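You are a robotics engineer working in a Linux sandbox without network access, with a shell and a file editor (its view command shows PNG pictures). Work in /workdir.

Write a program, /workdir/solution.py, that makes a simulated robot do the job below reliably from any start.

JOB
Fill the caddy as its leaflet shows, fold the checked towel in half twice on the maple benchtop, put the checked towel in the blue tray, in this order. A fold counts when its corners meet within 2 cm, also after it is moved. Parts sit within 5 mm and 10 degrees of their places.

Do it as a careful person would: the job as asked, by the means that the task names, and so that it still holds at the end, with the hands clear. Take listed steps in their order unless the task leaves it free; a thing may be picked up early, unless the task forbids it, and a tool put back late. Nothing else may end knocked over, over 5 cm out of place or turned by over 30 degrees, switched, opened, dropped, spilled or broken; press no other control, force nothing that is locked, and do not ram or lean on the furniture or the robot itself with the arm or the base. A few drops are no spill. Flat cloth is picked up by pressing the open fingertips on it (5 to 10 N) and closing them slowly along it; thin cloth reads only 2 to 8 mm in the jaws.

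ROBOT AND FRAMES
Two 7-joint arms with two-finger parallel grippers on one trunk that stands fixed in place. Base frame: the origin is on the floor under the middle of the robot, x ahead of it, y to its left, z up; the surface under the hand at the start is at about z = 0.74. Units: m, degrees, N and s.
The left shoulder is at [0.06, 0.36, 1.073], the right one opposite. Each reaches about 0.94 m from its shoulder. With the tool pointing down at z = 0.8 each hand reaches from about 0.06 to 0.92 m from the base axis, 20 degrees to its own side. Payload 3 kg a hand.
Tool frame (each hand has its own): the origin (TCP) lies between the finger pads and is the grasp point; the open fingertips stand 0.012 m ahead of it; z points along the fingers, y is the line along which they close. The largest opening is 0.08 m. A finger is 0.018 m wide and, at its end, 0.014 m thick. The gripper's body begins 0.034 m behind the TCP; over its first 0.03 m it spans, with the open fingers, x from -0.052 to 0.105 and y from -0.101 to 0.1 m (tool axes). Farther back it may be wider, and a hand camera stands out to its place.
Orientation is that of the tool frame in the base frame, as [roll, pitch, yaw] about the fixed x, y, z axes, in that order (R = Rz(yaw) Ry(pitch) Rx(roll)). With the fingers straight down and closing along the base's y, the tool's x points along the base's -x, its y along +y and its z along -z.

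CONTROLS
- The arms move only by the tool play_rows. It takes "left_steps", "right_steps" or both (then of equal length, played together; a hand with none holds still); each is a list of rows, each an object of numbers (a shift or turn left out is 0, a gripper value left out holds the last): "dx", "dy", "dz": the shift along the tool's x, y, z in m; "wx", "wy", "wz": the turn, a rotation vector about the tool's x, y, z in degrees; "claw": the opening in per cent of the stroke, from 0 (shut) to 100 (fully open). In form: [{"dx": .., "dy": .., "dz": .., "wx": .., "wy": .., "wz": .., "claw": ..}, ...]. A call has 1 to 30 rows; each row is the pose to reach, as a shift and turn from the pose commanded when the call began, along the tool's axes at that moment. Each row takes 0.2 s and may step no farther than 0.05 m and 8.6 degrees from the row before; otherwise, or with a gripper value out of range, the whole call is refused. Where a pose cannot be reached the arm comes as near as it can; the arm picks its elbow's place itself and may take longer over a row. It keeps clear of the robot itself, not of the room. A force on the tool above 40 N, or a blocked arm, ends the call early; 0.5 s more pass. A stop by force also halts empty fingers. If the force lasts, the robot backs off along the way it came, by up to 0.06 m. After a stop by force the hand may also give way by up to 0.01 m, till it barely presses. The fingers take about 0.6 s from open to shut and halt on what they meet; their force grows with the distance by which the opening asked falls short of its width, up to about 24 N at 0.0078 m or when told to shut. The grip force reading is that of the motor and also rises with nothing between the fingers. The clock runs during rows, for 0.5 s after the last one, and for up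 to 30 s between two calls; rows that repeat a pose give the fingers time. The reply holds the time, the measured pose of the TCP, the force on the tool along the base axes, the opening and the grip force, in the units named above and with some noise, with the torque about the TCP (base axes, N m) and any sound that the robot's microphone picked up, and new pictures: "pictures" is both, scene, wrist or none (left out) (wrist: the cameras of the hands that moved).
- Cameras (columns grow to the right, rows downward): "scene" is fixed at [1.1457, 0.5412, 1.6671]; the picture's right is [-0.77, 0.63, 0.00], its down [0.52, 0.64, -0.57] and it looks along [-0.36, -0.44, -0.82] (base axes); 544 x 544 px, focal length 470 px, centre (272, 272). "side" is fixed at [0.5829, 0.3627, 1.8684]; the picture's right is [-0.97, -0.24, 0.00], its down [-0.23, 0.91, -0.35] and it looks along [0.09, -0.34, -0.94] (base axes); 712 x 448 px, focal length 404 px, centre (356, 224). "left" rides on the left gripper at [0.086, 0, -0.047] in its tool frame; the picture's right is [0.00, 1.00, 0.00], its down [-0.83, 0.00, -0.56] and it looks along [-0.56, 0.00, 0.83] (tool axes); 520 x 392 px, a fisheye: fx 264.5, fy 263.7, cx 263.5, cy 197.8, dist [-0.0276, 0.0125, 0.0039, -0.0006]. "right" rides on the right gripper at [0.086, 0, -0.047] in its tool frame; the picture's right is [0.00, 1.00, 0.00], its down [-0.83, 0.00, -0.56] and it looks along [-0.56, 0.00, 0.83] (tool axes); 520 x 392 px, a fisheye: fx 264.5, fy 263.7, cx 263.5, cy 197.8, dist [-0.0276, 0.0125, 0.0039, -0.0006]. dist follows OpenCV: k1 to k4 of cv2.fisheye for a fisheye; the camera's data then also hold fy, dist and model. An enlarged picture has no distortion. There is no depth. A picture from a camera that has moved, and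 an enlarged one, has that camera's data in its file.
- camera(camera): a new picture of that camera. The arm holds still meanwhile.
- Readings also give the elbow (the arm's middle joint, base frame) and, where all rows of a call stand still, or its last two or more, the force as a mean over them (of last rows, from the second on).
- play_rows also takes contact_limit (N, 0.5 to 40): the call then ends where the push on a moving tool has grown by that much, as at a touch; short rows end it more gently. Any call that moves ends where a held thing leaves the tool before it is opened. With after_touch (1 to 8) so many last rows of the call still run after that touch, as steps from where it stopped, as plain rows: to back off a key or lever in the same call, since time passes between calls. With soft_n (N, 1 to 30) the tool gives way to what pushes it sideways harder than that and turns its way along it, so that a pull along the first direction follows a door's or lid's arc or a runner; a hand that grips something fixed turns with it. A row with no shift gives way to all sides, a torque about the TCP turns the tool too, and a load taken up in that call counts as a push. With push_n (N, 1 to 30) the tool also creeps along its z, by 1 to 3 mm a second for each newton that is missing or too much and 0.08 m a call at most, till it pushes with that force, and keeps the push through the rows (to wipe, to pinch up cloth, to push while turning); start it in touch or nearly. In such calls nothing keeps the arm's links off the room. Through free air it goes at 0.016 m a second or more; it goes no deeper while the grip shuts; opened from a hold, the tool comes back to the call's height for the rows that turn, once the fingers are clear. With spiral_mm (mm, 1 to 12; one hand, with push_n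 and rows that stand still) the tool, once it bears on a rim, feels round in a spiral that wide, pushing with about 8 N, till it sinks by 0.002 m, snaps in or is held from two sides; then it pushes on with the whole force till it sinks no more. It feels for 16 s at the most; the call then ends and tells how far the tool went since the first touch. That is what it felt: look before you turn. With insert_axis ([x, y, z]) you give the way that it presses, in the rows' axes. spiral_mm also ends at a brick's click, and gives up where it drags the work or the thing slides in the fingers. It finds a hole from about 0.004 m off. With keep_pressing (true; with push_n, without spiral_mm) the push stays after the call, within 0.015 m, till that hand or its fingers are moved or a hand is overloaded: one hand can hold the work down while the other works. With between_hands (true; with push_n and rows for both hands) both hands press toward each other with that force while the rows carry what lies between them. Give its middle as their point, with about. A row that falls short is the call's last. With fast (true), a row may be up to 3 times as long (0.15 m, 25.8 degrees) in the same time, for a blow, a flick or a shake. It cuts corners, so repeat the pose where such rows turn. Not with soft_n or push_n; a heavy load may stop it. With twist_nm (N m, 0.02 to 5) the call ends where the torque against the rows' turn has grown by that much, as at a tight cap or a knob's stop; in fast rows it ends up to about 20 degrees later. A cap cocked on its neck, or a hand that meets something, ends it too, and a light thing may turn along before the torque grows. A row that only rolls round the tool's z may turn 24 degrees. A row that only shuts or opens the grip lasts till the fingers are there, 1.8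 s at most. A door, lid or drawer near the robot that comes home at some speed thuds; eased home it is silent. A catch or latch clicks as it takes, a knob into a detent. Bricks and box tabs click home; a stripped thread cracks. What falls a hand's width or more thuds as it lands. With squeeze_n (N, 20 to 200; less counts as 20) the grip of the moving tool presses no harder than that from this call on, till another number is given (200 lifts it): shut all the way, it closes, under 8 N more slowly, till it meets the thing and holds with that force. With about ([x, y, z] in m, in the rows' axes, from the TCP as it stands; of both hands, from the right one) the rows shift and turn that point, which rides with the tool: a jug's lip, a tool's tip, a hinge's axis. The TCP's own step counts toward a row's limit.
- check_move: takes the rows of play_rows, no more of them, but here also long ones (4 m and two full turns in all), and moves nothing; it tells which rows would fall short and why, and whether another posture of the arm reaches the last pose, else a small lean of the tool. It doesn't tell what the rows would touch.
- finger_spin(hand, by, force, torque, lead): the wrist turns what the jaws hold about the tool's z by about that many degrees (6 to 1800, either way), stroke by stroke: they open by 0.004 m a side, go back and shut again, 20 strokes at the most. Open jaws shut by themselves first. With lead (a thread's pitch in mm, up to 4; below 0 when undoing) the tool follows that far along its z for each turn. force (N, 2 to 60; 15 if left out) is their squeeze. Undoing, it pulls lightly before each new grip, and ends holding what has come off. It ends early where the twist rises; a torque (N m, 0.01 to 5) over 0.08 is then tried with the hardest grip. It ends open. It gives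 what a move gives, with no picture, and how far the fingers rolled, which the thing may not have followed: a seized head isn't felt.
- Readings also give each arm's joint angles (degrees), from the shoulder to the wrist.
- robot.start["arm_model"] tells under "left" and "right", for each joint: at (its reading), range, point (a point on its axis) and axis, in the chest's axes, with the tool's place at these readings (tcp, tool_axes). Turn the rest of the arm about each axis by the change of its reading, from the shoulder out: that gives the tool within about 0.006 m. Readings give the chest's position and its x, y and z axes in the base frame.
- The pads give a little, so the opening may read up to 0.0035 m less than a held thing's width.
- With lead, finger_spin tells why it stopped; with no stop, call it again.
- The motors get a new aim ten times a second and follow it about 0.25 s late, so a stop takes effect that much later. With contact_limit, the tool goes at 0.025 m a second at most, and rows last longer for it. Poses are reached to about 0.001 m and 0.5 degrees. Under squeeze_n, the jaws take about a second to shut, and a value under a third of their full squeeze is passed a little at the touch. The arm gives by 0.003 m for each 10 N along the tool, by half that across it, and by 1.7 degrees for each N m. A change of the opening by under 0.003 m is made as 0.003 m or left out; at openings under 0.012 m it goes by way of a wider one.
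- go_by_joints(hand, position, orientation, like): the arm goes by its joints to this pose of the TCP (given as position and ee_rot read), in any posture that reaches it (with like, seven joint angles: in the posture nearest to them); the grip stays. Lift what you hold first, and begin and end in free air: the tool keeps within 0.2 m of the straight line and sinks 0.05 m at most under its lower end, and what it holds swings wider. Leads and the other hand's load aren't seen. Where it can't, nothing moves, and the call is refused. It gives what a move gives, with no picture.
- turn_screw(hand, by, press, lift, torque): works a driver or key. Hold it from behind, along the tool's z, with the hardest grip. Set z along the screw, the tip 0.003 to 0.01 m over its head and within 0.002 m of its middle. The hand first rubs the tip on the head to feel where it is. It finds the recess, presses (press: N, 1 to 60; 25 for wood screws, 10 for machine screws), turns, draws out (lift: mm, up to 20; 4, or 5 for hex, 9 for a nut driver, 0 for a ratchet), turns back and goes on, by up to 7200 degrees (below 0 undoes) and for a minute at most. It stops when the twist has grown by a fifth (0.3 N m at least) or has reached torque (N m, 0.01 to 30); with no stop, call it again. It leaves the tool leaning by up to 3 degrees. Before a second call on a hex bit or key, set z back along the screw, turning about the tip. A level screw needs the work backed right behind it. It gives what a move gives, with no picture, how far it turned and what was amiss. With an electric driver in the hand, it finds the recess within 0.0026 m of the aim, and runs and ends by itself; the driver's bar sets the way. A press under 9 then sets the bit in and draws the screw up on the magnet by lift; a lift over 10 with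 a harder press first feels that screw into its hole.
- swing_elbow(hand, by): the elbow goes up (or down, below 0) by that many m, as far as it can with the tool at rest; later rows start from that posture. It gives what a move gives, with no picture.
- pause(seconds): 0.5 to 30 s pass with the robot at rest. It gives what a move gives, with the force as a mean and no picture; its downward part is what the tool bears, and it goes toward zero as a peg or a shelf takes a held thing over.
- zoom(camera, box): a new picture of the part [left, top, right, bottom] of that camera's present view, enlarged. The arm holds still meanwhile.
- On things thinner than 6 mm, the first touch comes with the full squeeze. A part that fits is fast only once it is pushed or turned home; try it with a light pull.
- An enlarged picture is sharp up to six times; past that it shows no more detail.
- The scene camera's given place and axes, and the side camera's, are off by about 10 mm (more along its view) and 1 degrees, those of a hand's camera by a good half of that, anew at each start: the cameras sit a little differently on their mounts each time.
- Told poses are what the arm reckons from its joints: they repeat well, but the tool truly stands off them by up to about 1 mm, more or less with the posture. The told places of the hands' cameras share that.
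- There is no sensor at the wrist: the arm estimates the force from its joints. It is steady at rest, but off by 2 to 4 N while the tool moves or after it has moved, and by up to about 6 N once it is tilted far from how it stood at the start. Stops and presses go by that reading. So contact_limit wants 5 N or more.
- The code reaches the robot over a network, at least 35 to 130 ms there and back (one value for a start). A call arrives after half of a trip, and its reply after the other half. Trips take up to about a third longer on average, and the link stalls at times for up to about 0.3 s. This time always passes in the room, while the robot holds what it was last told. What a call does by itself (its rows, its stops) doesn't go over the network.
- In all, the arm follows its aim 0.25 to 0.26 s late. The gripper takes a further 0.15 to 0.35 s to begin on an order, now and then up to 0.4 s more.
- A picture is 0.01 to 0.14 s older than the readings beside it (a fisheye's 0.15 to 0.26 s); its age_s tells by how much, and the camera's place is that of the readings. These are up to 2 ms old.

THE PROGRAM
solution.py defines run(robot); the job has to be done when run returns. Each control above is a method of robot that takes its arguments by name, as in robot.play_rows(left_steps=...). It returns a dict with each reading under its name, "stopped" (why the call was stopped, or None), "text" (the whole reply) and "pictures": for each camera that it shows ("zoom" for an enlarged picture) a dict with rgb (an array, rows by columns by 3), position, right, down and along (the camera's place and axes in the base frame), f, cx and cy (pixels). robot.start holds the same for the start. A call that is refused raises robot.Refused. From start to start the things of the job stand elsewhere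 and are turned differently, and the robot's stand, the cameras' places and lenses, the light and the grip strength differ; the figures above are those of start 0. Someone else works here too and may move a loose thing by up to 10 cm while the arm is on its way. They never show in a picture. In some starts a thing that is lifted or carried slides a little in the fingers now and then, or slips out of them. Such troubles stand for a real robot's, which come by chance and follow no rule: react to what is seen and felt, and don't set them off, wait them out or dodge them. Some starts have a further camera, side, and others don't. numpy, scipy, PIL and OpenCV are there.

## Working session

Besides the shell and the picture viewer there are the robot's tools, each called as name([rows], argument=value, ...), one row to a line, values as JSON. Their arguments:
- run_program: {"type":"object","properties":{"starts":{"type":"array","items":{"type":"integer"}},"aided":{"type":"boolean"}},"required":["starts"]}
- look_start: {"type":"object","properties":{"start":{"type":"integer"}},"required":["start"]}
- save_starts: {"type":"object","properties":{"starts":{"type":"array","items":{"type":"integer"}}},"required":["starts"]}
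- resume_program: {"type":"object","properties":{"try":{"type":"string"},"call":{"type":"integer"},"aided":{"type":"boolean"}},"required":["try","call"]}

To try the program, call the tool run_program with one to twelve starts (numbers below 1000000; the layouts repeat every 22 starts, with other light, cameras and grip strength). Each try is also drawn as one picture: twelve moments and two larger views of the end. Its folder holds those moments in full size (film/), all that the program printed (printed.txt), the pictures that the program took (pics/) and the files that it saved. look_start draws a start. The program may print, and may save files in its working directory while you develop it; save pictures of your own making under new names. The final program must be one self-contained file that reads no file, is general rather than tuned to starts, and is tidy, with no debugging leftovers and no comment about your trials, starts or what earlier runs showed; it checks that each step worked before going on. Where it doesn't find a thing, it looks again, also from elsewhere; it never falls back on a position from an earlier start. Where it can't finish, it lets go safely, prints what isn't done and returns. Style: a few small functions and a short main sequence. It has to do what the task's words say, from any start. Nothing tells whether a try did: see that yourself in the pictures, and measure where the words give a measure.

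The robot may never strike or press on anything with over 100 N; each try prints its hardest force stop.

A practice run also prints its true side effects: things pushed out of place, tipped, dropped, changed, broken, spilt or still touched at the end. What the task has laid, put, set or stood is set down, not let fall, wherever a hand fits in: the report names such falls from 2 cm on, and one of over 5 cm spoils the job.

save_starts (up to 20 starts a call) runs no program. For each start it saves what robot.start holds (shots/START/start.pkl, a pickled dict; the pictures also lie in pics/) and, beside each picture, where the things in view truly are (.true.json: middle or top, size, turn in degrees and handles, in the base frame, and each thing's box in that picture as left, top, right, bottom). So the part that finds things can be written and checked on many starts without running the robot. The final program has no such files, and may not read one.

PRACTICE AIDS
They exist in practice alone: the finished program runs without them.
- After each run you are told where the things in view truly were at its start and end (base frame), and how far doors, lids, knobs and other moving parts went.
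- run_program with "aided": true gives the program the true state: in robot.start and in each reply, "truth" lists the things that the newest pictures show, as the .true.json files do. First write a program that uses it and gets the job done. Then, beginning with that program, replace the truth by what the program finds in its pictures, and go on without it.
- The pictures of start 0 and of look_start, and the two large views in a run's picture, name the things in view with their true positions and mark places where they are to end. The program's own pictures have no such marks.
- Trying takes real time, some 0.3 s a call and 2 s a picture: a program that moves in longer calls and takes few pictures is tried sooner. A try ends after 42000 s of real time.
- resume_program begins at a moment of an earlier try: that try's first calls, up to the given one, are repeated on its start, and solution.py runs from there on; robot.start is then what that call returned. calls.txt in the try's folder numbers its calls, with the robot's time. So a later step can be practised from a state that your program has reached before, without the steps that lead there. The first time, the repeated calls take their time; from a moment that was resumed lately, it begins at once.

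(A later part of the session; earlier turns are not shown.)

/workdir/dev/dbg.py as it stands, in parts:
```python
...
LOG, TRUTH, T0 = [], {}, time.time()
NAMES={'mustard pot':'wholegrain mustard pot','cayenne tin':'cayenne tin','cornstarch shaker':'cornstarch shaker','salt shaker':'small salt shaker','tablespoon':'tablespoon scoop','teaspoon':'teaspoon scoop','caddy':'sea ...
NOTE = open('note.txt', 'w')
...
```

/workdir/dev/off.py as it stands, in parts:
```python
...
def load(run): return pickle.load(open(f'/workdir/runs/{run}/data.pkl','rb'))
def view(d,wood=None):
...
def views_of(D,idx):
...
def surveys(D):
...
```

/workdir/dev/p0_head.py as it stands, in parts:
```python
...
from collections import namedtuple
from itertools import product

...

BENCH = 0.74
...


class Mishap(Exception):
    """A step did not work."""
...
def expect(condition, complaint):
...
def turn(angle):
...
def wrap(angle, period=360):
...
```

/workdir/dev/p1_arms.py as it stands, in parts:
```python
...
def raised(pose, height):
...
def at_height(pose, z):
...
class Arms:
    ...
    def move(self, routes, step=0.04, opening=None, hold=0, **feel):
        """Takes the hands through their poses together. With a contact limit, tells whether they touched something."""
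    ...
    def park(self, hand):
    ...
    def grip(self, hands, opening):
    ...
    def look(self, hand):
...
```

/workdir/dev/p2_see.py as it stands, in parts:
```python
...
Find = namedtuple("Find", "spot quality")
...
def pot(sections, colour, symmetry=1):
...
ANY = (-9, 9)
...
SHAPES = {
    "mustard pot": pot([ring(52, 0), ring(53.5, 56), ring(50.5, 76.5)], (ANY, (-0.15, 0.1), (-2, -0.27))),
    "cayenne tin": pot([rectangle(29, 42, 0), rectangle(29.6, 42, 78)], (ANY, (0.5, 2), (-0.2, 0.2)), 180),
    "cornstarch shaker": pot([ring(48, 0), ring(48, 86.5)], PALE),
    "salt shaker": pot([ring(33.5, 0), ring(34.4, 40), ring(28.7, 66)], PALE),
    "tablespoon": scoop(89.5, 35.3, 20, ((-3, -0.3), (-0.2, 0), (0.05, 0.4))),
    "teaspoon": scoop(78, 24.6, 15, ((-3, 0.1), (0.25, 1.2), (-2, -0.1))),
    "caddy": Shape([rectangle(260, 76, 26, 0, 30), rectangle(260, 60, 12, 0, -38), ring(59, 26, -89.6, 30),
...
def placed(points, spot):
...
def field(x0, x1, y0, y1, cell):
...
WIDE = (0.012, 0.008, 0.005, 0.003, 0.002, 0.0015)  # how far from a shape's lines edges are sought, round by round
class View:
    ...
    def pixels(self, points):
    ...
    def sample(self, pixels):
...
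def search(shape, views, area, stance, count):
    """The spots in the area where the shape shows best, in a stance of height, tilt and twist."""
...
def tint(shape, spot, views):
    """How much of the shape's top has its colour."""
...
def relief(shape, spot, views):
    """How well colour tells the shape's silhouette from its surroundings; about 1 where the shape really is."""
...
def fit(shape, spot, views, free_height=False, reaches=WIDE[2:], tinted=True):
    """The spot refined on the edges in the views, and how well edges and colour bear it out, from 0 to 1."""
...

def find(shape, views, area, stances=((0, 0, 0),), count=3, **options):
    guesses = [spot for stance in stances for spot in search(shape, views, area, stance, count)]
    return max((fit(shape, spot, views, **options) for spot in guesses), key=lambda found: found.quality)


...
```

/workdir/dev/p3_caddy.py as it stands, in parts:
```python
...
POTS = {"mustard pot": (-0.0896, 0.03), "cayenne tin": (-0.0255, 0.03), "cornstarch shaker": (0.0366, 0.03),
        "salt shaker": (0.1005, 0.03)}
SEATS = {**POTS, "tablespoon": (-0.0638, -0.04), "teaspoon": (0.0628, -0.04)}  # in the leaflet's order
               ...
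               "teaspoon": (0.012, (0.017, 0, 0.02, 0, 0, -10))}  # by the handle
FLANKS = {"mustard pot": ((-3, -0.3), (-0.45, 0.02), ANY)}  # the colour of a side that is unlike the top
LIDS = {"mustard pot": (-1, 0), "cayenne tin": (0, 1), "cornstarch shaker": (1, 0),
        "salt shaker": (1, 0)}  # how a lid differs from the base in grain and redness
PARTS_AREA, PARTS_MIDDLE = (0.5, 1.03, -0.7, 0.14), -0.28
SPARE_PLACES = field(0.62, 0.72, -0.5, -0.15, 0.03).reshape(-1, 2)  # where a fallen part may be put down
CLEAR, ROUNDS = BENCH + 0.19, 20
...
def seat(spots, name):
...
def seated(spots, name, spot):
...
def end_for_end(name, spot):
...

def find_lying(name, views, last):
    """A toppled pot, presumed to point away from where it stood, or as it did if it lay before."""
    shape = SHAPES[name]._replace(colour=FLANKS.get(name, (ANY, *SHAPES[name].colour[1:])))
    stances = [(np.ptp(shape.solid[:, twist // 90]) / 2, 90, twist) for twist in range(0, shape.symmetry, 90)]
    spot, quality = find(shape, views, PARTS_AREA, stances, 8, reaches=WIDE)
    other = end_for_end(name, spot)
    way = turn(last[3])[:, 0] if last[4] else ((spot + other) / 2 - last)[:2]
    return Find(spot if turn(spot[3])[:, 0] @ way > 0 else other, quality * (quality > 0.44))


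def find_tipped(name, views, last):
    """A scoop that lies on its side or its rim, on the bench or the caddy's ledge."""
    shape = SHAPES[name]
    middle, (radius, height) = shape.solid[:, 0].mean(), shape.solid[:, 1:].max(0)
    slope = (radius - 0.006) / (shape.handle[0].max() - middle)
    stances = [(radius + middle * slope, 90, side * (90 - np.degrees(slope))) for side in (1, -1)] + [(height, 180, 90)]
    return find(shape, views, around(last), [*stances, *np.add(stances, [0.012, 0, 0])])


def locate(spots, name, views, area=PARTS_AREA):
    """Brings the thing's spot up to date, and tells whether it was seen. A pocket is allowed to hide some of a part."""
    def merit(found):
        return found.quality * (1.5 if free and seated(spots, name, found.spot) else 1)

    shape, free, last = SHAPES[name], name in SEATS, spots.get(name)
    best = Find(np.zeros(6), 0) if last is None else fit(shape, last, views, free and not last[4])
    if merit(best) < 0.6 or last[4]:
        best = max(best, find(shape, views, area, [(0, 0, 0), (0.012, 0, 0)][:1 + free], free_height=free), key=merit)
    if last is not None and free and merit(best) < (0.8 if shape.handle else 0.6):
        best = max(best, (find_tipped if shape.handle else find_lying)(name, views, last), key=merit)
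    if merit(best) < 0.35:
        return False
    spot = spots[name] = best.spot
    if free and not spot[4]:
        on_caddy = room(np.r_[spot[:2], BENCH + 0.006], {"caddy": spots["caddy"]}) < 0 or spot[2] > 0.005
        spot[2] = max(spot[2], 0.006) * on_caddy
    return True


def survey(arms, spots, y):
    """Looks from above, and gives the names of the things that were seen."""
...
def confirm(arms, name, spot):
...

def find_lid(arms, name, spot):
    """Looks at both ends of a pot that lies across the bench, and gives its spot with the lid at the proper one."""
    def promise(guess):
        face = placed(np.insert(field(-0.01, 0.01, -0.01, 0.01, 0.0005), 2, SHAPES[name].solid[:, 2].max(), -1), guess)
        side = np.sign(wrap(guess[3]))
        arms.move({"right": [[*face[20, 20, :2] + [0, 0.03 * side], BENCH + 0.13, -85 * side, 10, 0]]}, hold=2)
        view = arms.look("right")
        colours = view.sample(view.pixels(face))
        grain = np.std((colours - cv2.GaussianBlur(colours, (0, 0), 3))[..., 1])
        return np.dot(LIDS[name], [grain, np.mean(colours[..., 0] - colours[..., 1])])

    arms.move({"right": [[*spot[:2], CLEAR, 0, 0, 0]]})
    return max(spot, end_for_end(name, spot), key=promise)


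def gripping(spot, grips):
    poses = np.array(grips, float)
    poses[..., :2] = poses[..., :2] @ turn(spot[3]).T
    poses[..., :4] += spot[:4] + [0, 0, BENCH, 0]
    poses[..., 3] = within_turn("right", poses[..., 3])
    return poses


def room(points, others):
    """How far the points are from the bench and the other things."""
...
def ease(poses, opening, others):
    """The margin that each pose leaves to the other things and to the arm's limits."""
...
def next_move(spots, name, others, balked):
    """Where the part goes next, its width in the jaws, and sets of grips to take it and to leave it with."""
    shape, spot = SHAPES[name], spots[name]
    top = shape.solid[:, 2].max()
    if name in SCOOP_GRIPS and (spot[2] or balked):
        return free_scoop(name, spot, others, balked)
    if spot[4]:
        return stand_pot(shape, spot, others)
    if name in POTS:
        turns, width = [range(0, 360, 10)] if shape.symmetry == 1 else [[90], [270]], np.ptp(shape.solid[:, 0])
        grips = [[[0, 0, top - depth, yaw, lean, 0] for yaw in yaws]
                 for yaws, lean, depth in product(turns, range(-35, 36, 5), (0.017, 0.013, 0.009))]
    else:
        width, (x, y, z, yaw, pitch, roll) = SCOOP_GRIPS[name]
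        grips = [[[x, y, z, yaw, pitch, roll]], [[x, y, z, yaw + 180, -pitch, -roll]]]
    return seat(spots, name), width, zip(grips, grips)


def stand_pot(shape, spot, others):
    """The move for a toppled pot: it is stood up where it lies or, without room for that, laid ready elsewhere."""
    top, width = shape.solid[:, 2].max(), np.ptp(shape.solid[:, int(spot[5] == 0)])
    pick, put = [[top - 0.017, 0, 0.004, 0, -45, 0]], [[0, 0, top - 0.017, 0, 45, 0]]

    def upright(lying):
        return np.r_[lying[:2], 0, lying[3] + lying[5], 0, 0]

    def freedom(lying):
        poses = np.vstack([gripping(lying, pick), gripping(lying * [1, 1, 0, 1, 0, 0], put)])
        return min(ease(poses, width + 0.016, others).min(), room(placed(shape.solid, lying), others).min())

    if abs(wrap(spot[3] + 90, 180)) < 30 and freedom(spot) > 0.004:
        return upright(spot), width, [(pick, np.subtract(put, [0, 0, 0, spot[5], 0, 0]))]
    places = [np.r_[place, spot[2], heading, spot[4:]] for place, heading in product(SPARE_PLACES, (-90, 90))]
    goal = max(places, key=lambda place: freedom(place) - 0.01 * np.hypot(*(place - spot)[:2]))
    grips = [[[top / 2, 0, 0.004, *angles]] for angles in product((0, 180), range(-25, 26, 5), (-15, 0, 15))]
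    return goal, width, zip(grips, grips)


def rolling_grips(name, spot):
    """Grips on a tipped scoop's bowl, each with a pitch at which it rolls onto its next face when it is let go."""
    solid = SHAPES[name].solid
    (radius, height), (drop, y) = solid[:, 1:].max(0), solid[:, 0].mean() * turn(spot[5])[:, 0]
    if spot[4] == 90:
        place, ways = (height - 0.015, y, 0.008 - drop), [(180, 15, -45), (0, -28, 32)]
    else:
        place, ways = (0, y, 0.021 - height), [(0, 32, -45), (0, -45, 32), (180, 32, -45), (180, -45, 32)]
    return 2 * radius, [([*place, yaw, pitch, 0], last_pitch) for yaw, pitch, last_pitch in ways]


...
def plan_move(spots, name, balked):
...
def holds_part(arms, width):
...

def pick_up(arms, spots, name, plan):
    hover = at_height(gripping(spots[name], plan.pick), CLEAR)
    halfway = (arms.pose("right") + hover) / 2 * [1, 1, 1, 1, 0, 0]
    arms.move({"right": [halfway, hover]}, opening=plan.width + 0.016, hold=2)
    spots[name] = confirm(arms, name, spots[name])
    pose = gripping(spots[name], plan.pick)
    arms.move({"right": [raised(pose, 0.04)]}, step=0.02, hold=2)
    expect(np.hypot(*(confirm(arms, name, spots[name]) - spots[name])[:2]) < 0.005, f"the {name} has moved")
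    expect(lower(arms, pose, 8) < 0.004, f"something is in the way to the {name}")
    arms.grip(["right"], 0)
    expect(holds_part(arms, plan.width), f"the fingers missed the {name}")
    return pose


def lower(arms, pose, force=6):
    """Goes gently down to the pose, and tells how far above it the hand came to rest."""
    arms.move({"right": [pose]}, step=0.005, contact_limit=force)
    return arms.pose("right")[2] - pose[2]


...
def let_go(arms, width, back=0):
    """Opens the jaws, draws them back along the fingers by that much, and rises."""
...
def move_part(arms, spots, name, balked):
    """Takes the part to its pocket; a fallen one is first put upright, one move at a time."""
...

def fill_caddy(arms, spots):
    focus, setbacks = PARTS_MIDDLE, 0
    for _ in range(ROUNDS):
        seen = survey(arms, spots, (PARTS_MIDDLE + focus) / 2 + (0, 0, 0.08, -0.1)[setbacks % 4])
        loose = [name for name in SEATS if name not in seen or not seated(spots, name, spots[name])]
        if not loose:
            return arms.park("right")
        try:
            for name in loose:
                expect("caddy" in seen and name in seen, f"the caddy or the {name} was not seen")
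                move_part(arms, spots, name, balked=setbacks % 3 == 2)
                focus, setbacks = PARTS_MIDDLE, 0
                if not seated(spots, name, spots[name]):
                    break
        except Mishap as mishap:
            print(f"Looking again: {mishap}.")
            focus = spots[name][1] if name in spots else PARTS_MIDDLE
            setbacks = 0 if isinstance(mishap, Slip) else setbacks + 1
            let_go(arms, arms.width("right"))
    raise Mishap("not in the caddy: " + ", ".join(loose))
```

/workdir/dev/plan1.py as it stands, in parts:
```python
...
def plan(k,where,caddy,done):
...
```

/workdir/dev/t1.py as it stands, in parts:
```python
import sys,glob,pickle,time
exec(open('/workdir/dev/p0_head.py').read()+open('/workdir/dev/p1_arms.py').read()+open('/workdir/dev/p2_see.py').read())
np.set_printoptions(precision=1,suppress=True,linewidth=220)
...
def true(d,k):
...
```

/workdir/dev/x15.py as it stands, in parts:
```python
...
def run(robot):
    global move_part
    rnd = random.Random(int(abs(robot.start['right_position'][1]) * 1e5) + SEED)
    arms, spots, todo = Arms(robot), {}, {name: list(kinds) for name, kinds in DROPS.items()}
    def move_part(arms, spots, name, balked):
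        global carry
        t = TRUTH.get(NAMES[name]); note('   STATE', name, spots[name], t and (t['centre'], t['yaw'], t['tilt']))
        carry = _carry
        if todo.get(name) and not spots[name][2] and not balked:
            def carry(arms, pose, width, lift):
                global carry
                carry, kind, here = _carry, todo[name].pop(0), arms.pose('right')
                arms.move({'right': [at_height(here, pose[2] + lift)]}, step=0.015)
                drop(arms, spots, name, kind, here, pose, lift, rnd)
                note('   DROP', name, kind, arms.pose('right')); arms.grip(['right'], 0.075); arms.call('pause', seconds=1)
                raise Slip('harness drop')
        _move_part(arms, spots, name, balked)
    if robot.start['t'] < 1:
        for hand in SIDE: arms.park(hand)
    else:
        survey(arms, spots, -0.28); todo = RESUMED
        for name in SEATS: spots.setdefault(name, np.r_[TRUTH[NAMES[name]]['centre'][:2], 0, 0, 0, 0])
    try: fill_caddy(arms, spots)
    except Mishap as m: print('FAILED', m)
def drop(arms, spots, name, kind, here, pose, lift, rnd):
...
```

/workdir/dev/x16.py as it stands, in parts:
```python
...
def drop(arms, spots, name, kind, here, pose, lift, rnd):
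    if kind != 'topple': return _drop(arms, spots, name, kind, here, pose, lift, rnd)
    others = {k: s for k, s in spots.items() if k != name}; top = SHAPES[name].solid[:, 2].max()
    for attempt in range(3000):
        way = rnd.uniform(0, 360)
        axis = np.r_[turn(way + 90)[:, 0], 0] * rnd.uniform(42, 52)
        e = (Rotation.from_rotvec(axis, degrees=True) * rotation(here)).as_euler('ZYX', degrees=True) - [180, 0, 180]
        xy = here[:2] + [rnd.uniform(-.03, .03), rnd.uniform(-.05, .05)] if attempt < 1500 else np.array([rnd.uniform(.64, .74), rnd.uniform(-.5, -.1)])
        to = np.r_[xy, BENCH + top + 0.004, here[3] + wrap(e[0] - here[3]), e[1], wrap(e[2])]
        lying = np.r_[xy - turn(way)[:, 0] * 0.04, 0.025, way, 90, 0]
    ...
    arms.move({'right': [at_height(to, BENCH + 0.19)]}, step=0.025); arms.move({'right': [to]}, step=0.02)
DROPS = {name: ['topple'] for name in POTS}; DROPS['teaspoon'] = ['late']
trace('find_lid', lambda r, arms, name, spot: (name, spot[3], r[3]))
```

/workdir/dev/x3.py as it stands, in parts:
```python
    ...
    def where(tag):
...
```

View /workdir/view/m.png

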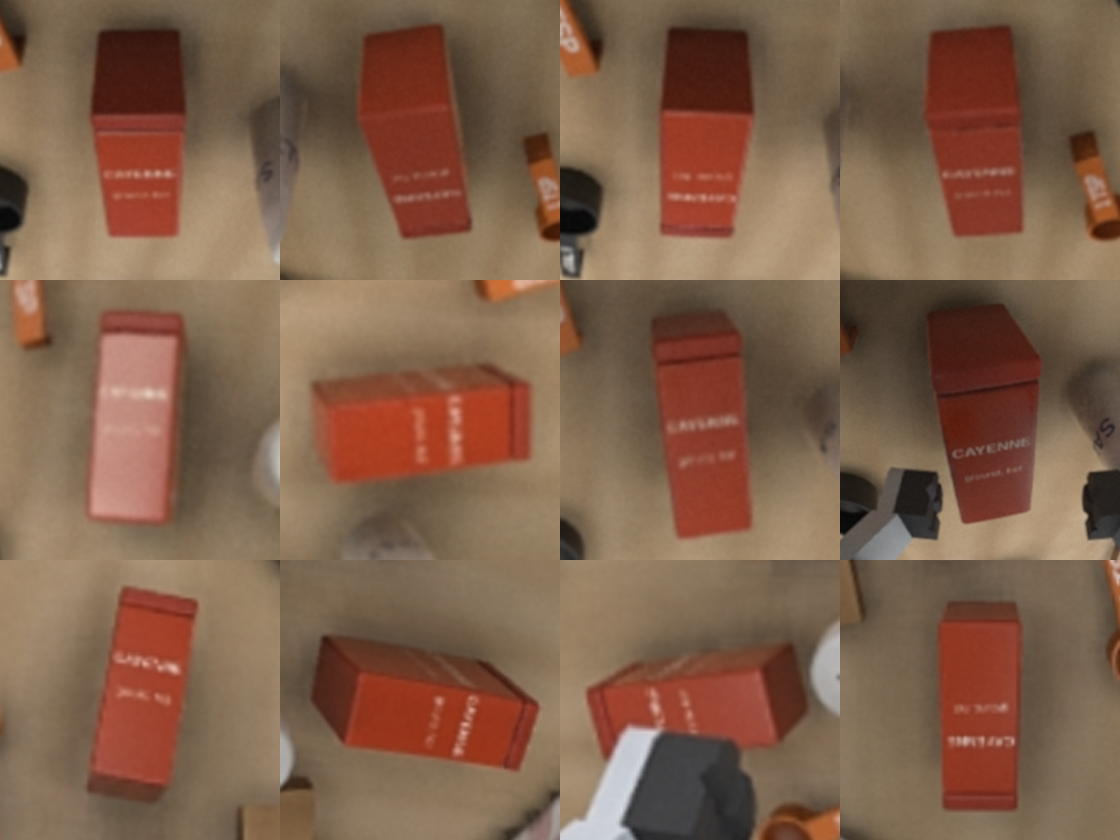

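```bash
cd /workdir && python - <<'E'
s=open('dev/p3_caddy.py').read()
def swap(a,b,new):
    global s
    i=s.index(a); j=s.index(b,i); s=s[:i]+new+s[j:]
swap('FLANKS = ','PARTS_AREA, PARTS','')
swap('def find_lying(','def find_tipped(','''def gilded(view):
    """A copy of the view in which the mustard's seeds and label have the colour of its lid, and the rest is wood."""
    red, green, blue = np.moveaxis(np.nan_to_num(view.logs), -1, 0)
    disc = cv2.getStructuringElement(cv2.MORPH_ELLIPSE, (11, 11))
    seeds = cv2.morphologyEx(red, cv2.MORPH_CLOSE, disc) - cv2.morphologyEx(red, cv2.MORPH_OPEN, disc) > 0.2
    mask = seeds | (red - green < view.wood[1] - 0.18) | (blue - green < view.wood[2] - 0.22)
    painted, wood = copy(view), view.wood[0] + np.array([view.wood[1], 0, view.wood[2]])
    gold = cv2.GaussianBlur(cv2.medianBlur(mask.astype(np.uint8), 9).astype(float), (0, 0), 1)[..., None] * [0, 0, -0.5]
    painted.logs = np.where(np.isnan(view.logs), np.nan, wood + gold).astype(np.float32)
    return painted


def find_lying(name, views):
    """A toppled pot. Which end is its top is left open."""
    shape = SHAPES[name]._replace(colour=(ANY, *SHAPES[name].colour[1:]))
    stances = [(np.ptp(shape.solid[:, twist // 90]) / 2, 90, twist) for twist in range(0, shape.symmetry, 90)]
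    views = [gilded(view) for view in views] if name == "mustard pot" else views
    spot, quality = find(shape, views, PARTS_AREA, stances, 6, reaches=WIDE)
    return Find(spot, quality * (quality > 0.44))


''')
s=s.replace("(find_tipped if shape.handle else find_lying)(name, views, last)","find_tipped(shape, views, last) if shape.handle else find_lying(name, views)")
s=s.replace('''def find_tipped(name, views, last):
    """A scoop that lies on its side or its rim, on the bench or the caddy's ledge."""
    shape = SHAPES[name]
''','''def find_tipped(shape, views, last):
    """A scoop that lies on its side or its rim, on the bench or the caddy's ledge."""
''')
open('dev/p3_caddy.py','w').write(s)
s=open('dev/p0_head.py').read().replace("from itertools","from copy import copy\nfrom itertools"); open('dev/p0_head.py','w').write(s)
E
cat > dev/t37.py <<'E'
exec(open('/workdir/dev/off.py').read())
N={'mustard pot':'wholegrain mustard pot','cayenne tin':'cayenne tin','cornstarch shaker':'cornstarch shaker','salt shaker':'small salt shaker'}
def job(a):
    run,k,name=a; D=load(run); idx=surveys(D)[k]; v=views_of(D,idx); t=D[idx[-1]]['truth'][N[name]]; t0=time.time()
    f=find_lying(name,v); c=placed(np.array([0,0,t['size'][2]/2]),f.spot); u=find(SHAPES[name],v,PARTS_AREA,[(0,0,0),(.012,0,0)],free_height=True)
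    return run,k,name[:4],t['tilt'],'err',((c-t['centre'])[:2]@turn(f.spot[3])*1000).round(1),round(wrap(f.spot[3]-t['yaw']-90,180),1),'q%.2f upright %.2f z%d'%(f.quality,u.quality,u.spot[2]*1000),round(time.time()-t0)
if __name__=='__main__':
    J=[(r,k,'mustard pot') for r in ('088_start8','089_start3','089_start7','089_start8','089_start10','089_start12') for k in (1,3,20)]
    with Pool(2) as p:
        for o in p.imap(job,J): print(*o,flush=True)
E
python dev/t37.py
```

```text
088_start8 1 must 90 err [-2.1 -0.8] -3.8 q0.00 upright 0.14 z-4 4
088_start8 3 must 90 err [-2.3  0.1] 4.0 q0.00 upright 0.16 z4 4
088_start8 20 must 90 err [-2.8 -1.6] -2.3 q0.00 upright 0.12 z-5 3
089_start3 1 must 90 err [1.5 1.9] 0.6 q0.00 upright 0.20 z1 3
089_start3 3 must 90 err [0.7 1.3] -2.2 q0.00 upright 0.20 z4 4
089_start3 20 must 90 err [-4.1 -0.4] 3.2 q0.00 upright 0.14 z0 3
089_start7 1 must 90 err [2.  0.1] -3.7 q0.00 upright 0.17 z10 3
089_start7 3 must 90 err [0.1 1.1] 6.5 q0.00 upright 0.19 z3 4
089_start7 20 must 90 err [ 7.2 -0.5] -6.8 q0.00 upright 0.25 z4 3
089_start8 1 must 90 err [1.8 1.8] 0.2 q0.00 upright 0.23 z0 3
089_start8 3 must 90 err [ 3.2 -1.8] 1.2 q0.00 upright 0.21 z-4 4
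089_start8 20 must 90 err [-3.7 -1.6] 0.7 q0.00 upright 0.29 z-1 4
089_start10 1 must 90 err [-0.1  0.1] -3.2 q0.00 upright 0.15 z2 3
089_start10 3 must 90 err [ 4. -1.] 4.9 q0.00 upright 0.16 z6 4
089_start10 20 must 90 err [-0.5  0.9] -3.6 q0.00 upright 0.12 z-14 4
089_start12 1 must 90 err [-0.1  0.7] 1.2 q0.00 upright 0.22 z5 4
089_start12 3 must 90 err [-7.4  0. ] -3.7 q0.00 upright 0.21 z3 4
089_start12 20 must 90 err [-1.2 -2.8] 0.4 q0.00 upright 0.17 z-2 3
```

```bash
cd /workdir && cat > dev/t40.py <<'E'
exec(open('/workdir/dev/off.py').read())
N={'mustard pot':'wholegrain mustard pot','cayenne tin':'cayenne tin','cornstarch shaker':'cornstarch shaker','salt shaker':'small salt shaker'}
def job(a):
    run,k,name=a; D=load(run); idx=surveys(D)[k]; views=views_of(D,idx); t=D[idx[-1]]['truth'][N[name]]
    shape = SHAPES[name]._replace(colour=(ANY, *SHAPES[name].colour[1:]))
    stances = [(np.ptp(shape.solid[:, twist // 90]) / 2, 90, twist) for twist in range(0, shape.symmetry, 90)]
    views = [gilded(view) for view in views] if name == "mustard pot" else views
    out=[]
    for reaches in (WIDE,WIDE[:3]):
        R=[]
        for st in stances:
            for g in search(shape,views,PARTS_AREA,st,5):
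                f=fit(shape,g,views,reaches=reaches,tinted=False); c=placed(np.array([0,0,t['size'][2]/2]),f.spot); ti,re=tint(shape,f.spot,views),relief(shape,f.spot,views)
                R.append((ti*re,'%s %4.1f tw%d s%.2f t%.2f r%.2f |'%(((c-t['centre'])[:2]@turn(f.spot[3])*1000).round().astype(int),wrap(f.spot[3]-t['yaw']-90,180),st[2],f.quality,ti,re)))
        out.append(max(R)[1])
    return run,k,name[:4],t['tilt'],*out
J=[(r,k,'mustard pot') for r in ('088_start8','089_start3','089_start7','089_start8','089_start10','089_start12') for k in (3,20)]
J+=[('088_start2',k,'salt shaker') for k in (4,7)]+[('088_start2',k,'cornstarch shaker') for k in (1,2)]+[(r,k,'cayenne tin') for r,k in (('089_start5',3),('089_start5',4),('089_start16',2),('089_start16',3))]
J+=[(r,0,n) for r in ('089_start3','089_start7','089_start10') for n in N]+[('088_start1',-1,n) for n in N]
with Pool(2) as p:
    for o in p.imap(job,J): print(*o,flush=True)
E
python dev/t40.py
```

```text
088_start8 3 must 90 [6 1]  5.0 tw0 s0.33 t0.99 r0.77 | [-5  0]  6.1 tw0 s0.32 t0.99 r0.80 |
088_start8 20 must 90 [-3 -2] -2.2 tw0 s0.40 t0.97 r0.85 | [ 0 -2] -2.1 tw0 s0.30 t0.97 r0.87 |
089_start3 3 must 90 [-1 -1] -2.5 tw0 s0.31 t0.90 r0.72 | [0 1] -1.8 tw0 s0.30 t0.91 r0.75 |
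089_start3 20 must 90 [0 4] -13.2 tw0 s0.20 t0.80 r0.36 | [0 4] -11.5 tw0 s0.19 t0.80 r0.36 |
089_start7 3 must 90 [3 2]  0.3 tw0 s0.21 t0.68 r0.45 | [2 1] -1.4 tw0 s0.20 t0.66 r0.44 |
089_start7 20 must 90 [-8  1] -3.8 tw0 s0.18 t0.75 r0.46 | [-6  1] -4.0 tw0 s0.15 t0.75 r0.46 |
089_start8 3 must 90 [-3  2]  0.5 tw0 s0.32 t0.88 r0.75 | [ 2 -2]  0.1 tw0 s0.27 t0.88 r0.78 |
089_start8 20 must 90 [2 0]  8.2 tw0 s0.21 t0.79 r0.48 | [ 1 -1]  8.2 tw0 s0.18 t0.80 r0.48 |
089_start10 3 must 90 [ 4 -1]  4.9 tw0 s0.32 t0.96 r0.76 | [-4  1]  3.7 tw0 s0.28 t0.97 r0.77 |
089_start10 20 must 90 [ 0 -1] -2.8 tw0 s0.39 t0.99 r0.86 | [-1  1] -0.4 tw0 s0.36 t1.00 r0.88 |
089_start12 3 must 90 [-1  0] -1.5 tw0 s0.32 t0.99 r0.79 | [-1  0]  1.3 tw0 s0.30 t0.99 r0.80 |
089_start12 20 must 90 [1 3] -0.1 tw0 s0.33 t0.99 r0.79 | [-2 -2] -0.6 tw0 s0.27 t0.99 r0.80 |
088_start2 4 salt 92 [-1  0]  1.7 tw0 s0.82 t0.98 r0.83 | [-1  0]  1.1 tw0 s0.80 t0.98 r0.83 |
088_start2 7 salt 92 [0 0]  0.6 tw0 s0.89 t1.00 r1.03 | [0 0]  0.4 tw0 s0.84 t1.00 r1.03 |
088_start2 1 corn 90 [-1 -2]  2.8 tw0 s0.51 t0.85 r0.63 | [-1  3]  1.8 tw0 s0.36 t0.84 r0.59 |
088_start2 2 corn 90 [0 0]  0.3 tw0 s0.63 t0.87 r0.75 | [0 1]  0.0 tw0 s0.52 t0.87 r0.75 |
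089_start5 3 caye 91 [0 2]  0.3 tw90 s0.89 t0.83 r1.06 | [0 2]  0.7 tw90 s0.86 t0.83 r1.05 |
089_start5 4 caye 90 [-2  0] -0.3 tw90 s0.93 t0.72 r1.08 | [-2  0] -0.3 tw90 s0.93 t0.72 r1.08 |
089_start16 2 caye 90 [-1  0] -0.1 tw90 s0.86 t0.74 r1.03 | [-1  0]  0.1 tw90 s0.87 t0.74 r1.03 |
089_start16 3 caye 90 [0 0]  0.1 tw90 s0.84 t0.56 r1.04 | [0 0] -0.0 tw90 s0.77 t0.56 r1.03 |
089_start3 0 must 0 [12  2] 21.3 tw0 s0.16 t0.80 r0.36 | [5 1] 23.0 tw0 s0.12 t0.81 r0.37 |
089_start3 0 caye 0 [21  3] 13.3 tw90 s0.40 t0.81 r0.66 | [-20  -3] 11.1 tw90 s0.37 t0.80 r0.68 |
089_start3 0 corn 0 [ -45 -155] 79.7 tw0 s0.20 t0.95 r0.25 | [ -47 -155] 80.0 tw0 s0.19 t0.95 r0.25 |
089_start3 0 salt 0 [-371  149] 82.4 tw0 s0.17 t0.94 r0.28 | [-372  155] 83.2 tw0 s0.17 t0.94 r0.28 |
089_start7 0 must 0 [13 -2] 12.4 tw0 s0.16 t0.80 r0.31 | [15 -2] 12.4 tw0 s0.14 t0.79 r0.30 |
089_start7 0 caye 0 [-15  -7] 18.4 tw90 s0.23 t0.76 r0.41 | [-17  -9] 11.0 tw0 s0.19 t0.66 r0.46 |
089_start7 0 corn 0 [417 149] -3.1 tw0 s0.30 t1.00 r0.48 | [417 148] -3.0 tw0 s0.27 t1.00 r0.48 |
089_start7 0 salt 0 [ 37 155] -63.2 tw0 s0.51 t1.00 r0.53 | [ 36 155] -63.5 tw0 s0.51 t1.00 r0.53 |
089_start10 0 must 0 [2 2]  6.9 tw0 s0.13 t0.80 r0.33 | [1 0]  7.2 tw0 s0.11 t0.79 r0.34 |
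089_start10 0 caye 0 [-18   0]  2.8 tw90 s0.44 t0.76 r0.52 | [18  1]  3.7 tw90 s0.41 t0.79 r0.53 |
089_start10 0 corn 0 [-318 -196] -78.1 tw0 s0.26 t0.96 r0.36 | [-320 -192] -77.5 tw0 s0.23 t0.96 r0.36 |
089_start10 0 salt 0 [ -76 -269] -67.7 tw0 s0.20 t0.95 r0.22 | [ -73 -270] -68.3 tw0 s0.17 t0.95 r0.24 |
088_start1 -1 must 0 [-26   0] -3.2 tw0 s0.27 t0.87 r0.47 | [-26   0] -0.1 tw0 s0.23 t0.88 r0.49 |
088_start1 -1 caye 0 [37  4]  0.3 tw90 s0.32 t0.66 r0.49 | [-28  -3]  1.5 tw90 s0.23 t0.71 r0.46 |
088_start1 -1 corn 0 [-221 -356] 84.2 tw0 s0.25 t0.95 r0.34 | [-222 -354] 84.6 tw0 s0.21 t0.95 r0.34 |
088_start1 -1 salt 0 [-237  355] 80.2 tw0 s0.26 t0.96 r0.38 | [-236  356] 80.2 tw0 s0.26 t0.96 r0.38 |
```

```bash
cd /workdir && cat > dev/t41.py <<'E'
exec(open('/workdir/dev/off.py').read())
name='mustard pot'; N='wholegrain mustard pot'
def gilded(view,k,th,close):
    red, green, blue = np.moveaxis(np.nan_to_num(view.logs), -1, 0)
    disc = cv2.getStructuringElement(cv2.MORPH_ELLIPSE, (k, k))
    seeds = cv2.morphologyEx(red, cv2.MORPH_CLOSE, disc) - cv2.morphologyEx(red, cv2.MORPH_OPEN, disc) > th
    mask = (seeds | (red - green < view.wood[1] - 0.18) | (blue - green < view.wood[2] - 0.22)).astype(np.uint8)
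    if close: mask=cv2.morphologyEx(cv2.morphologyEx(mask,cv2.MORPH_CLOSE,np.ones((close,close))),cv2.MORPH_OPEN,disc)
    else: mask=cv2.medianBlur(mask,9)
    painted, wood = copy(view), view.wood[0] + np.array([view.wood[1], 0, view.wood[2]])
    gold = cv2.GaussianBlur(mask.astype(float), (0, 0), 1)[..., None] * [0, 0, -0.5]
    painted.logs = np.where(np.isnan(view.logs), np.nan, wood + gold).astype(np.float32)
    return painted
def job(a):
    run,k=a; D=load(run); idx=surveys(D)[k]; V=views_of(D,idx); t=D[idx[-1]]['truth'][N]
    shape = SHAPES[name]; out=[]
    for par in ((11,.15,0),(11,.2,7),(11,.16,5),(13,.22,9)):
        views=[gilded(v,*par) for v in V]; R=[]
        for g in search(shape,views,PARTS_AREA,(0.0267,90,0),5):
            f=fit(shape,g,views,reaches=WIDE,tinted=False); c=placed(np.array([0,0,t['size'][2]/2]),f.spot); ti,re=tint(shape,f.spot,views),relief(shape,f.spot,views)
            R.append((ti*re,'%8s %5.1f s%.2f r%.2f |'%(((c-t['centre'])[:2]@turn(f.spot[3])*1000).round().astype(int),wrap(f.spot[3]-t['yaw']-90,180),f.quality,re)))
        out.append(max(R)[1])
    return run[2:],k,*out
J=[(r,k) for r in ('088_start8','089_start3','089_start7','089_start8','089_start10') for k in (3,20)]
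with Pool(2) as p:
    for o in p.imap(job,J): print(*o,flush=True)
E
python dev/t41.py
```

```text
8_start8 3    [3 1]   2.9 s0.39 r0.86 |  [-2  0]   3.1 s0.40 r0.84 |  [-2  0]   1.1 s0.41 r0.87 |  [-5  0]   2.8 s0.39 r0.82 |
8_start8 20  [ 0 -2]  -2.0 s0.41 r0.88 |  [-1 -2]  -3.2 s0.44 r0.97 |  [ 0 -2]  -2.6 s0.47 r0.98 |  [ 0 -2]  -3.1 s0.41 r0.95 |
9_start3 3  [-1  0]  -1.1 s0.38 r0.86 |  [-1 -1]  -1.0 s0.33 r0.84 |    [1 0]  -1.1 s0.35 r0.86 |  [-1  0]  -2.9 s0.34 r0.86 |
9_start3 20  [-3  0]   2.7 s0.25 r0.42 |  [-3  0]   2.2 s0.23 r0.41 |    [1 4]  -9.1 s0.25 r0.43 |  [-4 -1]   3.2 s0.21 r0.39 |
9_start7 3    [3 1]   1.8 s0.33 r0.58 |    [4 2]   0.5 s0.25 r0.68 |    [3 1]   2.6 s0.29 r0.63 |    [4 2]   0.4 s0.28 r0.68 |
9_start7 20  [ 5 -1]  -1.9 s0.32 r0.72 |  [ 8 -1]  -1.6 s0.26 r0.68 |  [-3  1]  -2.3 s0.31 r0.79 |  [-6  1]  -3.4 s0.25 r0.80 |
9_start8 3  [ 0 -1]   2.6 s0.41 r0.88 |  [ 3 -2]   1.2 s0.33 r0.78 |  [ 3 -1]   1.8 s0.39 r0.84 |  [ 3 -2]   1.5 s0.35 r0.81 |
9_start8 20    [1 2]   1.0 s0.23 r0.56 |    [4 2]  -1.7 s0.28 r0.55 |  [-1  2]   0.4 s0.23 r0.54 |    [5 3]  -2.1 s0.26 r0.57 |
9_start10 3  [-3  0]  -2.0 s0.40 r0.92 |  [-7  0]   3.6 s0.31 r0.81 |    [2 0]   0.6 s0.34 r0.89 |  [-4  1]   4.3 s0.32 r0.88 |
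9_start10 20  [-1  1]  -0.1 s0.52 r0.98 |  [-1  1]  -0.6 s0.43 r0.94 |  [-1  1]   0.1 s0.53 r0.99 |  [ 0 -2]   0.4 s0.46 r0.95 |
```

```bash
cd /workdir && python - <<'E'
s=open('dev/p3_caddy.py').read()
def swap(a,b,new):
    global s
    i=s.index(a); j=s.index(b,i) if b else len(s); s=s[:i]+new+s[j:]
s=s.replace("disc) > 0.2\n","disc) > 0.15\n")
swap('    spot, quality = find(shape, views, PARTS_AREA, stances, 6','def find_tipped','''    guesses = [guess for stance in stances for guess in search(shape, views, PARTS_AREA, stance, 5)]
    fits = [fit(shape, guess, views, reaches=WIDE).spot for guess in guesses]
    merits = [0.8 * relief(shape, spot, views) * min(2 * tint(shape, spot, views), 1) for spot in fits]
    return Find(fits[np.argmax(merits)], max(merits))


''')
swap('def find_lid(','def gripping(','''def find_top(arms, name, spot):
    """Looks from both ends at a pot that lies along the bench, and gives its spot with the top at the proper end."""
    def grain(guess):
        mark, side = gripping(guess, [height, 0, on_flank * guess[2], 0, 0, 0])[:3], np.sign(wrap(guess[3]))
        arms.move({"right": [[mark[0], mark[1] + 0.03 * side, BENCH + 0.13, -85 * side, 10, 0]]}, hold=2)
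        view = arms.look("right")
        patch = view.sample(view.pixels(mark) + field(-7, 8, -7, 8, 1))[..., 1]
        return sign * np.std(patch - cv2.GaussianBlur(patch, (0, 0), 2))

    height, on_flank, sign = MARKS[name]
    arms.move({"right": [[*spot[:2], CLEAR, 0, 0, 0]]})
    return max(spot, end_for_end(name, spot), key=grain)


''')
s=s.replace("find_lid","find_top")
s=s.replace('''PARTS_AREA, PARTS''','''MARKS = {"mustard pot": (0.0765, 0, -1), "cayenne tin": (0.053, 1, 1), "cornstarch shaker": (0.0865, 0, 1),
         "salt shaker": (0.067, 0, 1)}  # where holes, print or a lack of seeds tell a pot's top from its base
PARTS_AREA, PARTS''',1)
s=s.replace("field(0.62, 0.72, -0.5, -0.15, 0.03)","field(0.62, 0.72, -0.59, -0.15, 0.03)")
swap('def stand_pot(','def rolling_grips(','''def stand_pot(name, spot, others):
    """The move for a toppled pot: it is stood up where it lies or, without room for that, laid ready elsewhere."""
    solid = SHAPES[name].solid
    top, width = solid[:, 2].max(), np.ptp(solid[:, int(spot[5] == 0)])
    pick, put = [[top - 0.017, 0, 0.004, 0, -45, 0]], [[0, 0, top - 0.017, 0, 45, 0]]

    def freedom(lying):
        ways = [lying, end_for_end(name, lying)]
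        poses = np.vstack([[*gripping(way, pick), *gripping(way * [1, 1, 0, 1, 0, 0], put)] for way in ways])
        return min(ease(poses, width + 0.016, others).min(), room(placed(solid, lying), others).min() - 0.03)

    places = [np.r_[place, spot[2], 90, spot[4:]] for place in SPARE_PLACES]
    goal = max(places, key=lambda place: freedom(place) - 0.005 * np.hypot(*(place - spot)[:2]))
    if abs(wrap(spot[3] + 90, 180)) < 25 and freedom(spot) > min(0.004, freedom(goal) - 0.006):
        return spot * [1, 1, 0, 1, 0, 0], width, [(pick, put)]
    goal = goal if wrap(spot[3]) > 0 else end_for_end(name, goal)
    grips = [[[top / 2 + off, 0, *rest]] for off, *rest
             in product((0, -0.02, 0.02), (0.004, 0.009), (0, 180), range(-30, 31, 10), (-15, 0, 15))]
    return goal, width, zip(grips, grips)


''')
s=s.replace("stand_pot(shape, spot, others)","stand_pot(name, spot, others)")
swap('def pick_up(','def lower(','''def pick_up(arms, spots, name, plan):
    def sighted():
        return spots[name] if name in POTS and spots[name][4] else confirm(arms, name, spots[name])

    hover = at_height(gripping(spots[name], plan.pick), CLEAR)
    halfway = (arms.pose("right") + hover) / 2 * [1, 1, 1, 1, 0, 0]
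    arms.move({"right": [halfway, hover]}, opening=plan.width + 0.016, hold=2)
    spots[name] = sighted()
    pose = gripping(spots[name], plan.pick)
    arms.move({"right": [raised(pose, 0.04)]}, step=0.02, hold=2)
    expect(np.hypot(*(sighted() - spots[name])[:2]) < 0.005, f"the {name} has moved")
    expect(lower(arms, pose, 8) < 0.004, f"something is in the way to the {name}")
    arms.grip(["right"], 0)
    expect(holds_part(arms, plan.width), f"the fingers missed the {name}")
    return pose


''')
swap('def fill_caddy(',None,'''def fill_caddy(arms, spots):
    """Puts the parts in, in order, and looks everything over after each mishap and at the end."""
    loose, setbacks = list(SEATS), 0
    for _ in range(ROUNDS):
        focus = spots[loose[0]][1] if loose and loose[0] in spots else PARTS_MIDDLE
        try:
            seen = survey(arms, spots, (PARTS_MIDDLE + focus) / 2 + (0, 0, 0.08, -0.1)[setbacks % 4])
            loose = [name for name in SEATS if name not in seen or not seated(spots, name, spots[name])]
            if not loose:
                return arms.park("right")
            for name in list(loose):
                expect("caddy" in seen and name in seen, f"the caddy or the {name} was not seen")
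                move_part(arms, spots, name, balked=setbacks % 3 == 2)
                setbacks = 0
                if not seated(spots, name, spots[name]):
                    break
                loose.remove(name)
        except Mishap as mishap:
            print(f"Looking again: {mishap}.")
            setbacks = 0 if isinstance(mishap, Slip) else setbacks + 1
            let_go(arms, arms.width("right"))
            if setbacks > 1:
                arms.park("right")
    raise Mishap("not in the caddy: " + ", ".join(loose))
''')
open('dev/p3_caddy.py','w').write(s)
s=open('dev/p2_see.py').read()
s=s.replace("stances=((0, 0, 0),), count=3, **options","stances=((0, 0, 0),), **options").replace("search(shape, views, area, stance, count)]","search(shape, views, area, stance, 3)]")
open('dev/p2_see.py','w').write(s)
s=open('dev/x16.py').read().replace('find_lid','find_top').replace("rnd.uniform(42, 52)","rnd.uniform(50, 60)").replace("DROPS['teaspoon'] = ['late']","DROPS['teaspoon'] = ['late']; ROUNDS = 26")
open('dev/x16.py','w').write(s)
s=open('dev/x15.py').read()
s=s.replace("    try: fill_caddy(arms, spots)\n","""    global print
    said, _print = [], __import__('builtins').print
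    def print(*a):
        _print(*a); said.append(a)
        if len(said) > 4 and len(set(said[-5:])) == 1 and 'harness' not in a[0]: said.clear(); raise Mishap('stuck')
    try: fill_caddy(arms, spots)
""")
open('dev/x15.py','w').write(s)
E
awk 'length>120' dev/p[0-9]_*.py; grep -n "def search" -A1 dev/p2_see.py | head -2; grep -n "def find(" -A3 dev/p2_see.py
cat > dev/t42.py <<'E'
# coverage of stand-up plans
exec(open('/workdir/dev/off.py').read())
N={'mustard pot':'wholegrain mustard pot','cayenne tin':'cayenne tin','cornstarch shaker':'cornstarch shaker','salt shaker':'small salt shaker','tablespoon':'tablespoon scoop','teaspoon':'teaspoon scoop','caddy':'seasoning caddy'}
def one(a):
    f,name=a; rng=np.random.default_rng(abs(hash(a))%1000); T=json.load(open(f)); T={t['name']:t for t in (T['things'] if isinstance(T,dict) else T)}
    spots={n:np.r_[T[m]['centre'][:2],0,T[m]['yaw'],0,0] for n,m in N.items() if m in T}
    for n in list(SEATS)[:list(SEATS).index(name)]: spots[n]=seat(spots,n)
    others={k:s for k,s in spots.items() if k!=name}; sh=SHAPES[name]; tw=90*rng.integers(2)*(sh.symmetry>1)
    while 1:
        s=np.r_[spots[name][:2]+rng.uniform(-.07,.07,2),np.ptp(sh.solid[:,tw//90])/2,rng.uniform(0,360),90,tw]
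        if room(placed(np.vstack([sh.solid*[1,1,k] for k in (.3,.6,1)]),s),others).min()>0: break
    spots[name]=s; out=[]
    for _ in range(3):
        try: p=plan_move(spots,name,False)
        except Mishap: return 'X'
        m=lambda sp,g,o:round(1000*ease(gripping(sp,[g]),p.width+o,others)[0]+.04*np.abs(g[4:]).sum())
        out.append(min(m(spots[name],p.pick,.016),m(p.goal,p.put,.008)))
        if not p.goal[4]: break
        spots[name]=p.goal+np.r_[rng.normal(0,.004,2),0,rng.normal(0,4),0,0]
    return '>'.join(map(str,out))
F=sorted(glob.glob('/workdir/shots/*/pics/*scene*.true.json'))[:22]
with Pool(2) as p:
    for n in POTS: print(n,*p.map(one,[(f,n) for f in F]))
E
python dev/t42.py
```

```text
144:def search(shape, views, area, stance, count):
145-    """The spots in the area where the shape shows best, in a stance of height, tilt and twist."""
223:def find(shape, views, area, stances=((0, 0, 0),), **options):
224-    guesses = [spot for stance in stances for spot in search(shape, views, area, stance, 3)]
225-    return max((fit(shape, spot, views, **options) for spot in guesses), key=lambda found: found.quality)
226-
mustard pot X 3>10>10 X 12>-9 X X X X -9 3 X X 12>-8 12>-10 X X X 12>-3 11>-3 7>-11 12>-10 X
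cayenne tin X 3>-2 12>8 X -3>-1 X X X X X X 12>-11 6>-1 X 11>5 5 X -2>-2 0>-7 2>-4 4 X
cornstarch shaker 11>11 12>10 12>12 9>-11 12>-5 11 11>-11 12>-1 12>-11 12 12>-11 12>12 9 -4 8>-9 12>12 12>3 12>2 7>-2 0 12 12>10
salt shaker X X 12>6 12>-10 12 12>12 X 12>-10 12>10 8 12>12>12 11 11>12>12 2 12>7 12>12 X 12>-3 12>10 X 12>12 12>12>12
```

```bash
cd /workdir && sed -i 's/room(placed(solid, lying), others).min() - 0.03)/room(placed(solid, lying) + [0, 0, 0.002], others).min())/' dev/p3_caddy.py && awk 'length>120' dev/p[0-9]_*.py; sed -i 's/abs(hash(a))%1000/len(name)+int(re.findall(r"shots\/(\\d+)",f)[0])/' dev/t42.py; python dev/t42.py
```

```text
mustard pot 12>12 11>8 10>9 12>11 12>12 12>12 12>12 12>12 12>12 12>5 12>12>12 12>12 0>12 11>12>12 12>12 12>12 12>11 7>12 12>12 12>12 10>11 12>6
cayenne tin 12>12>12 12>12 12>12 12>12 12>12 12>8 12>8 12>12 9>12 12>12 12>12 9>12 12>12 12>9 12>12 12>12 11>12 12>12 12>9 12>12 11>12 12>5
cornstarch shaker 12>12 12>12 12>12 12>12 12>12 12>12 12>12 12>12 12>10 12>12 12>12 12>12 12>12 11 10>12 11 12>12 12>12 12>12 12>12 12>10 12>12
salt shaker 12>12 10>12>12 12>12 12>12 12>12 12>12 12>12 12>12 12>12 9>12 12>12 12>12>12 12>12 12>12 12>12>12 12>12 12>12 12>12 9>12 12>10 12>12 12>10
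```

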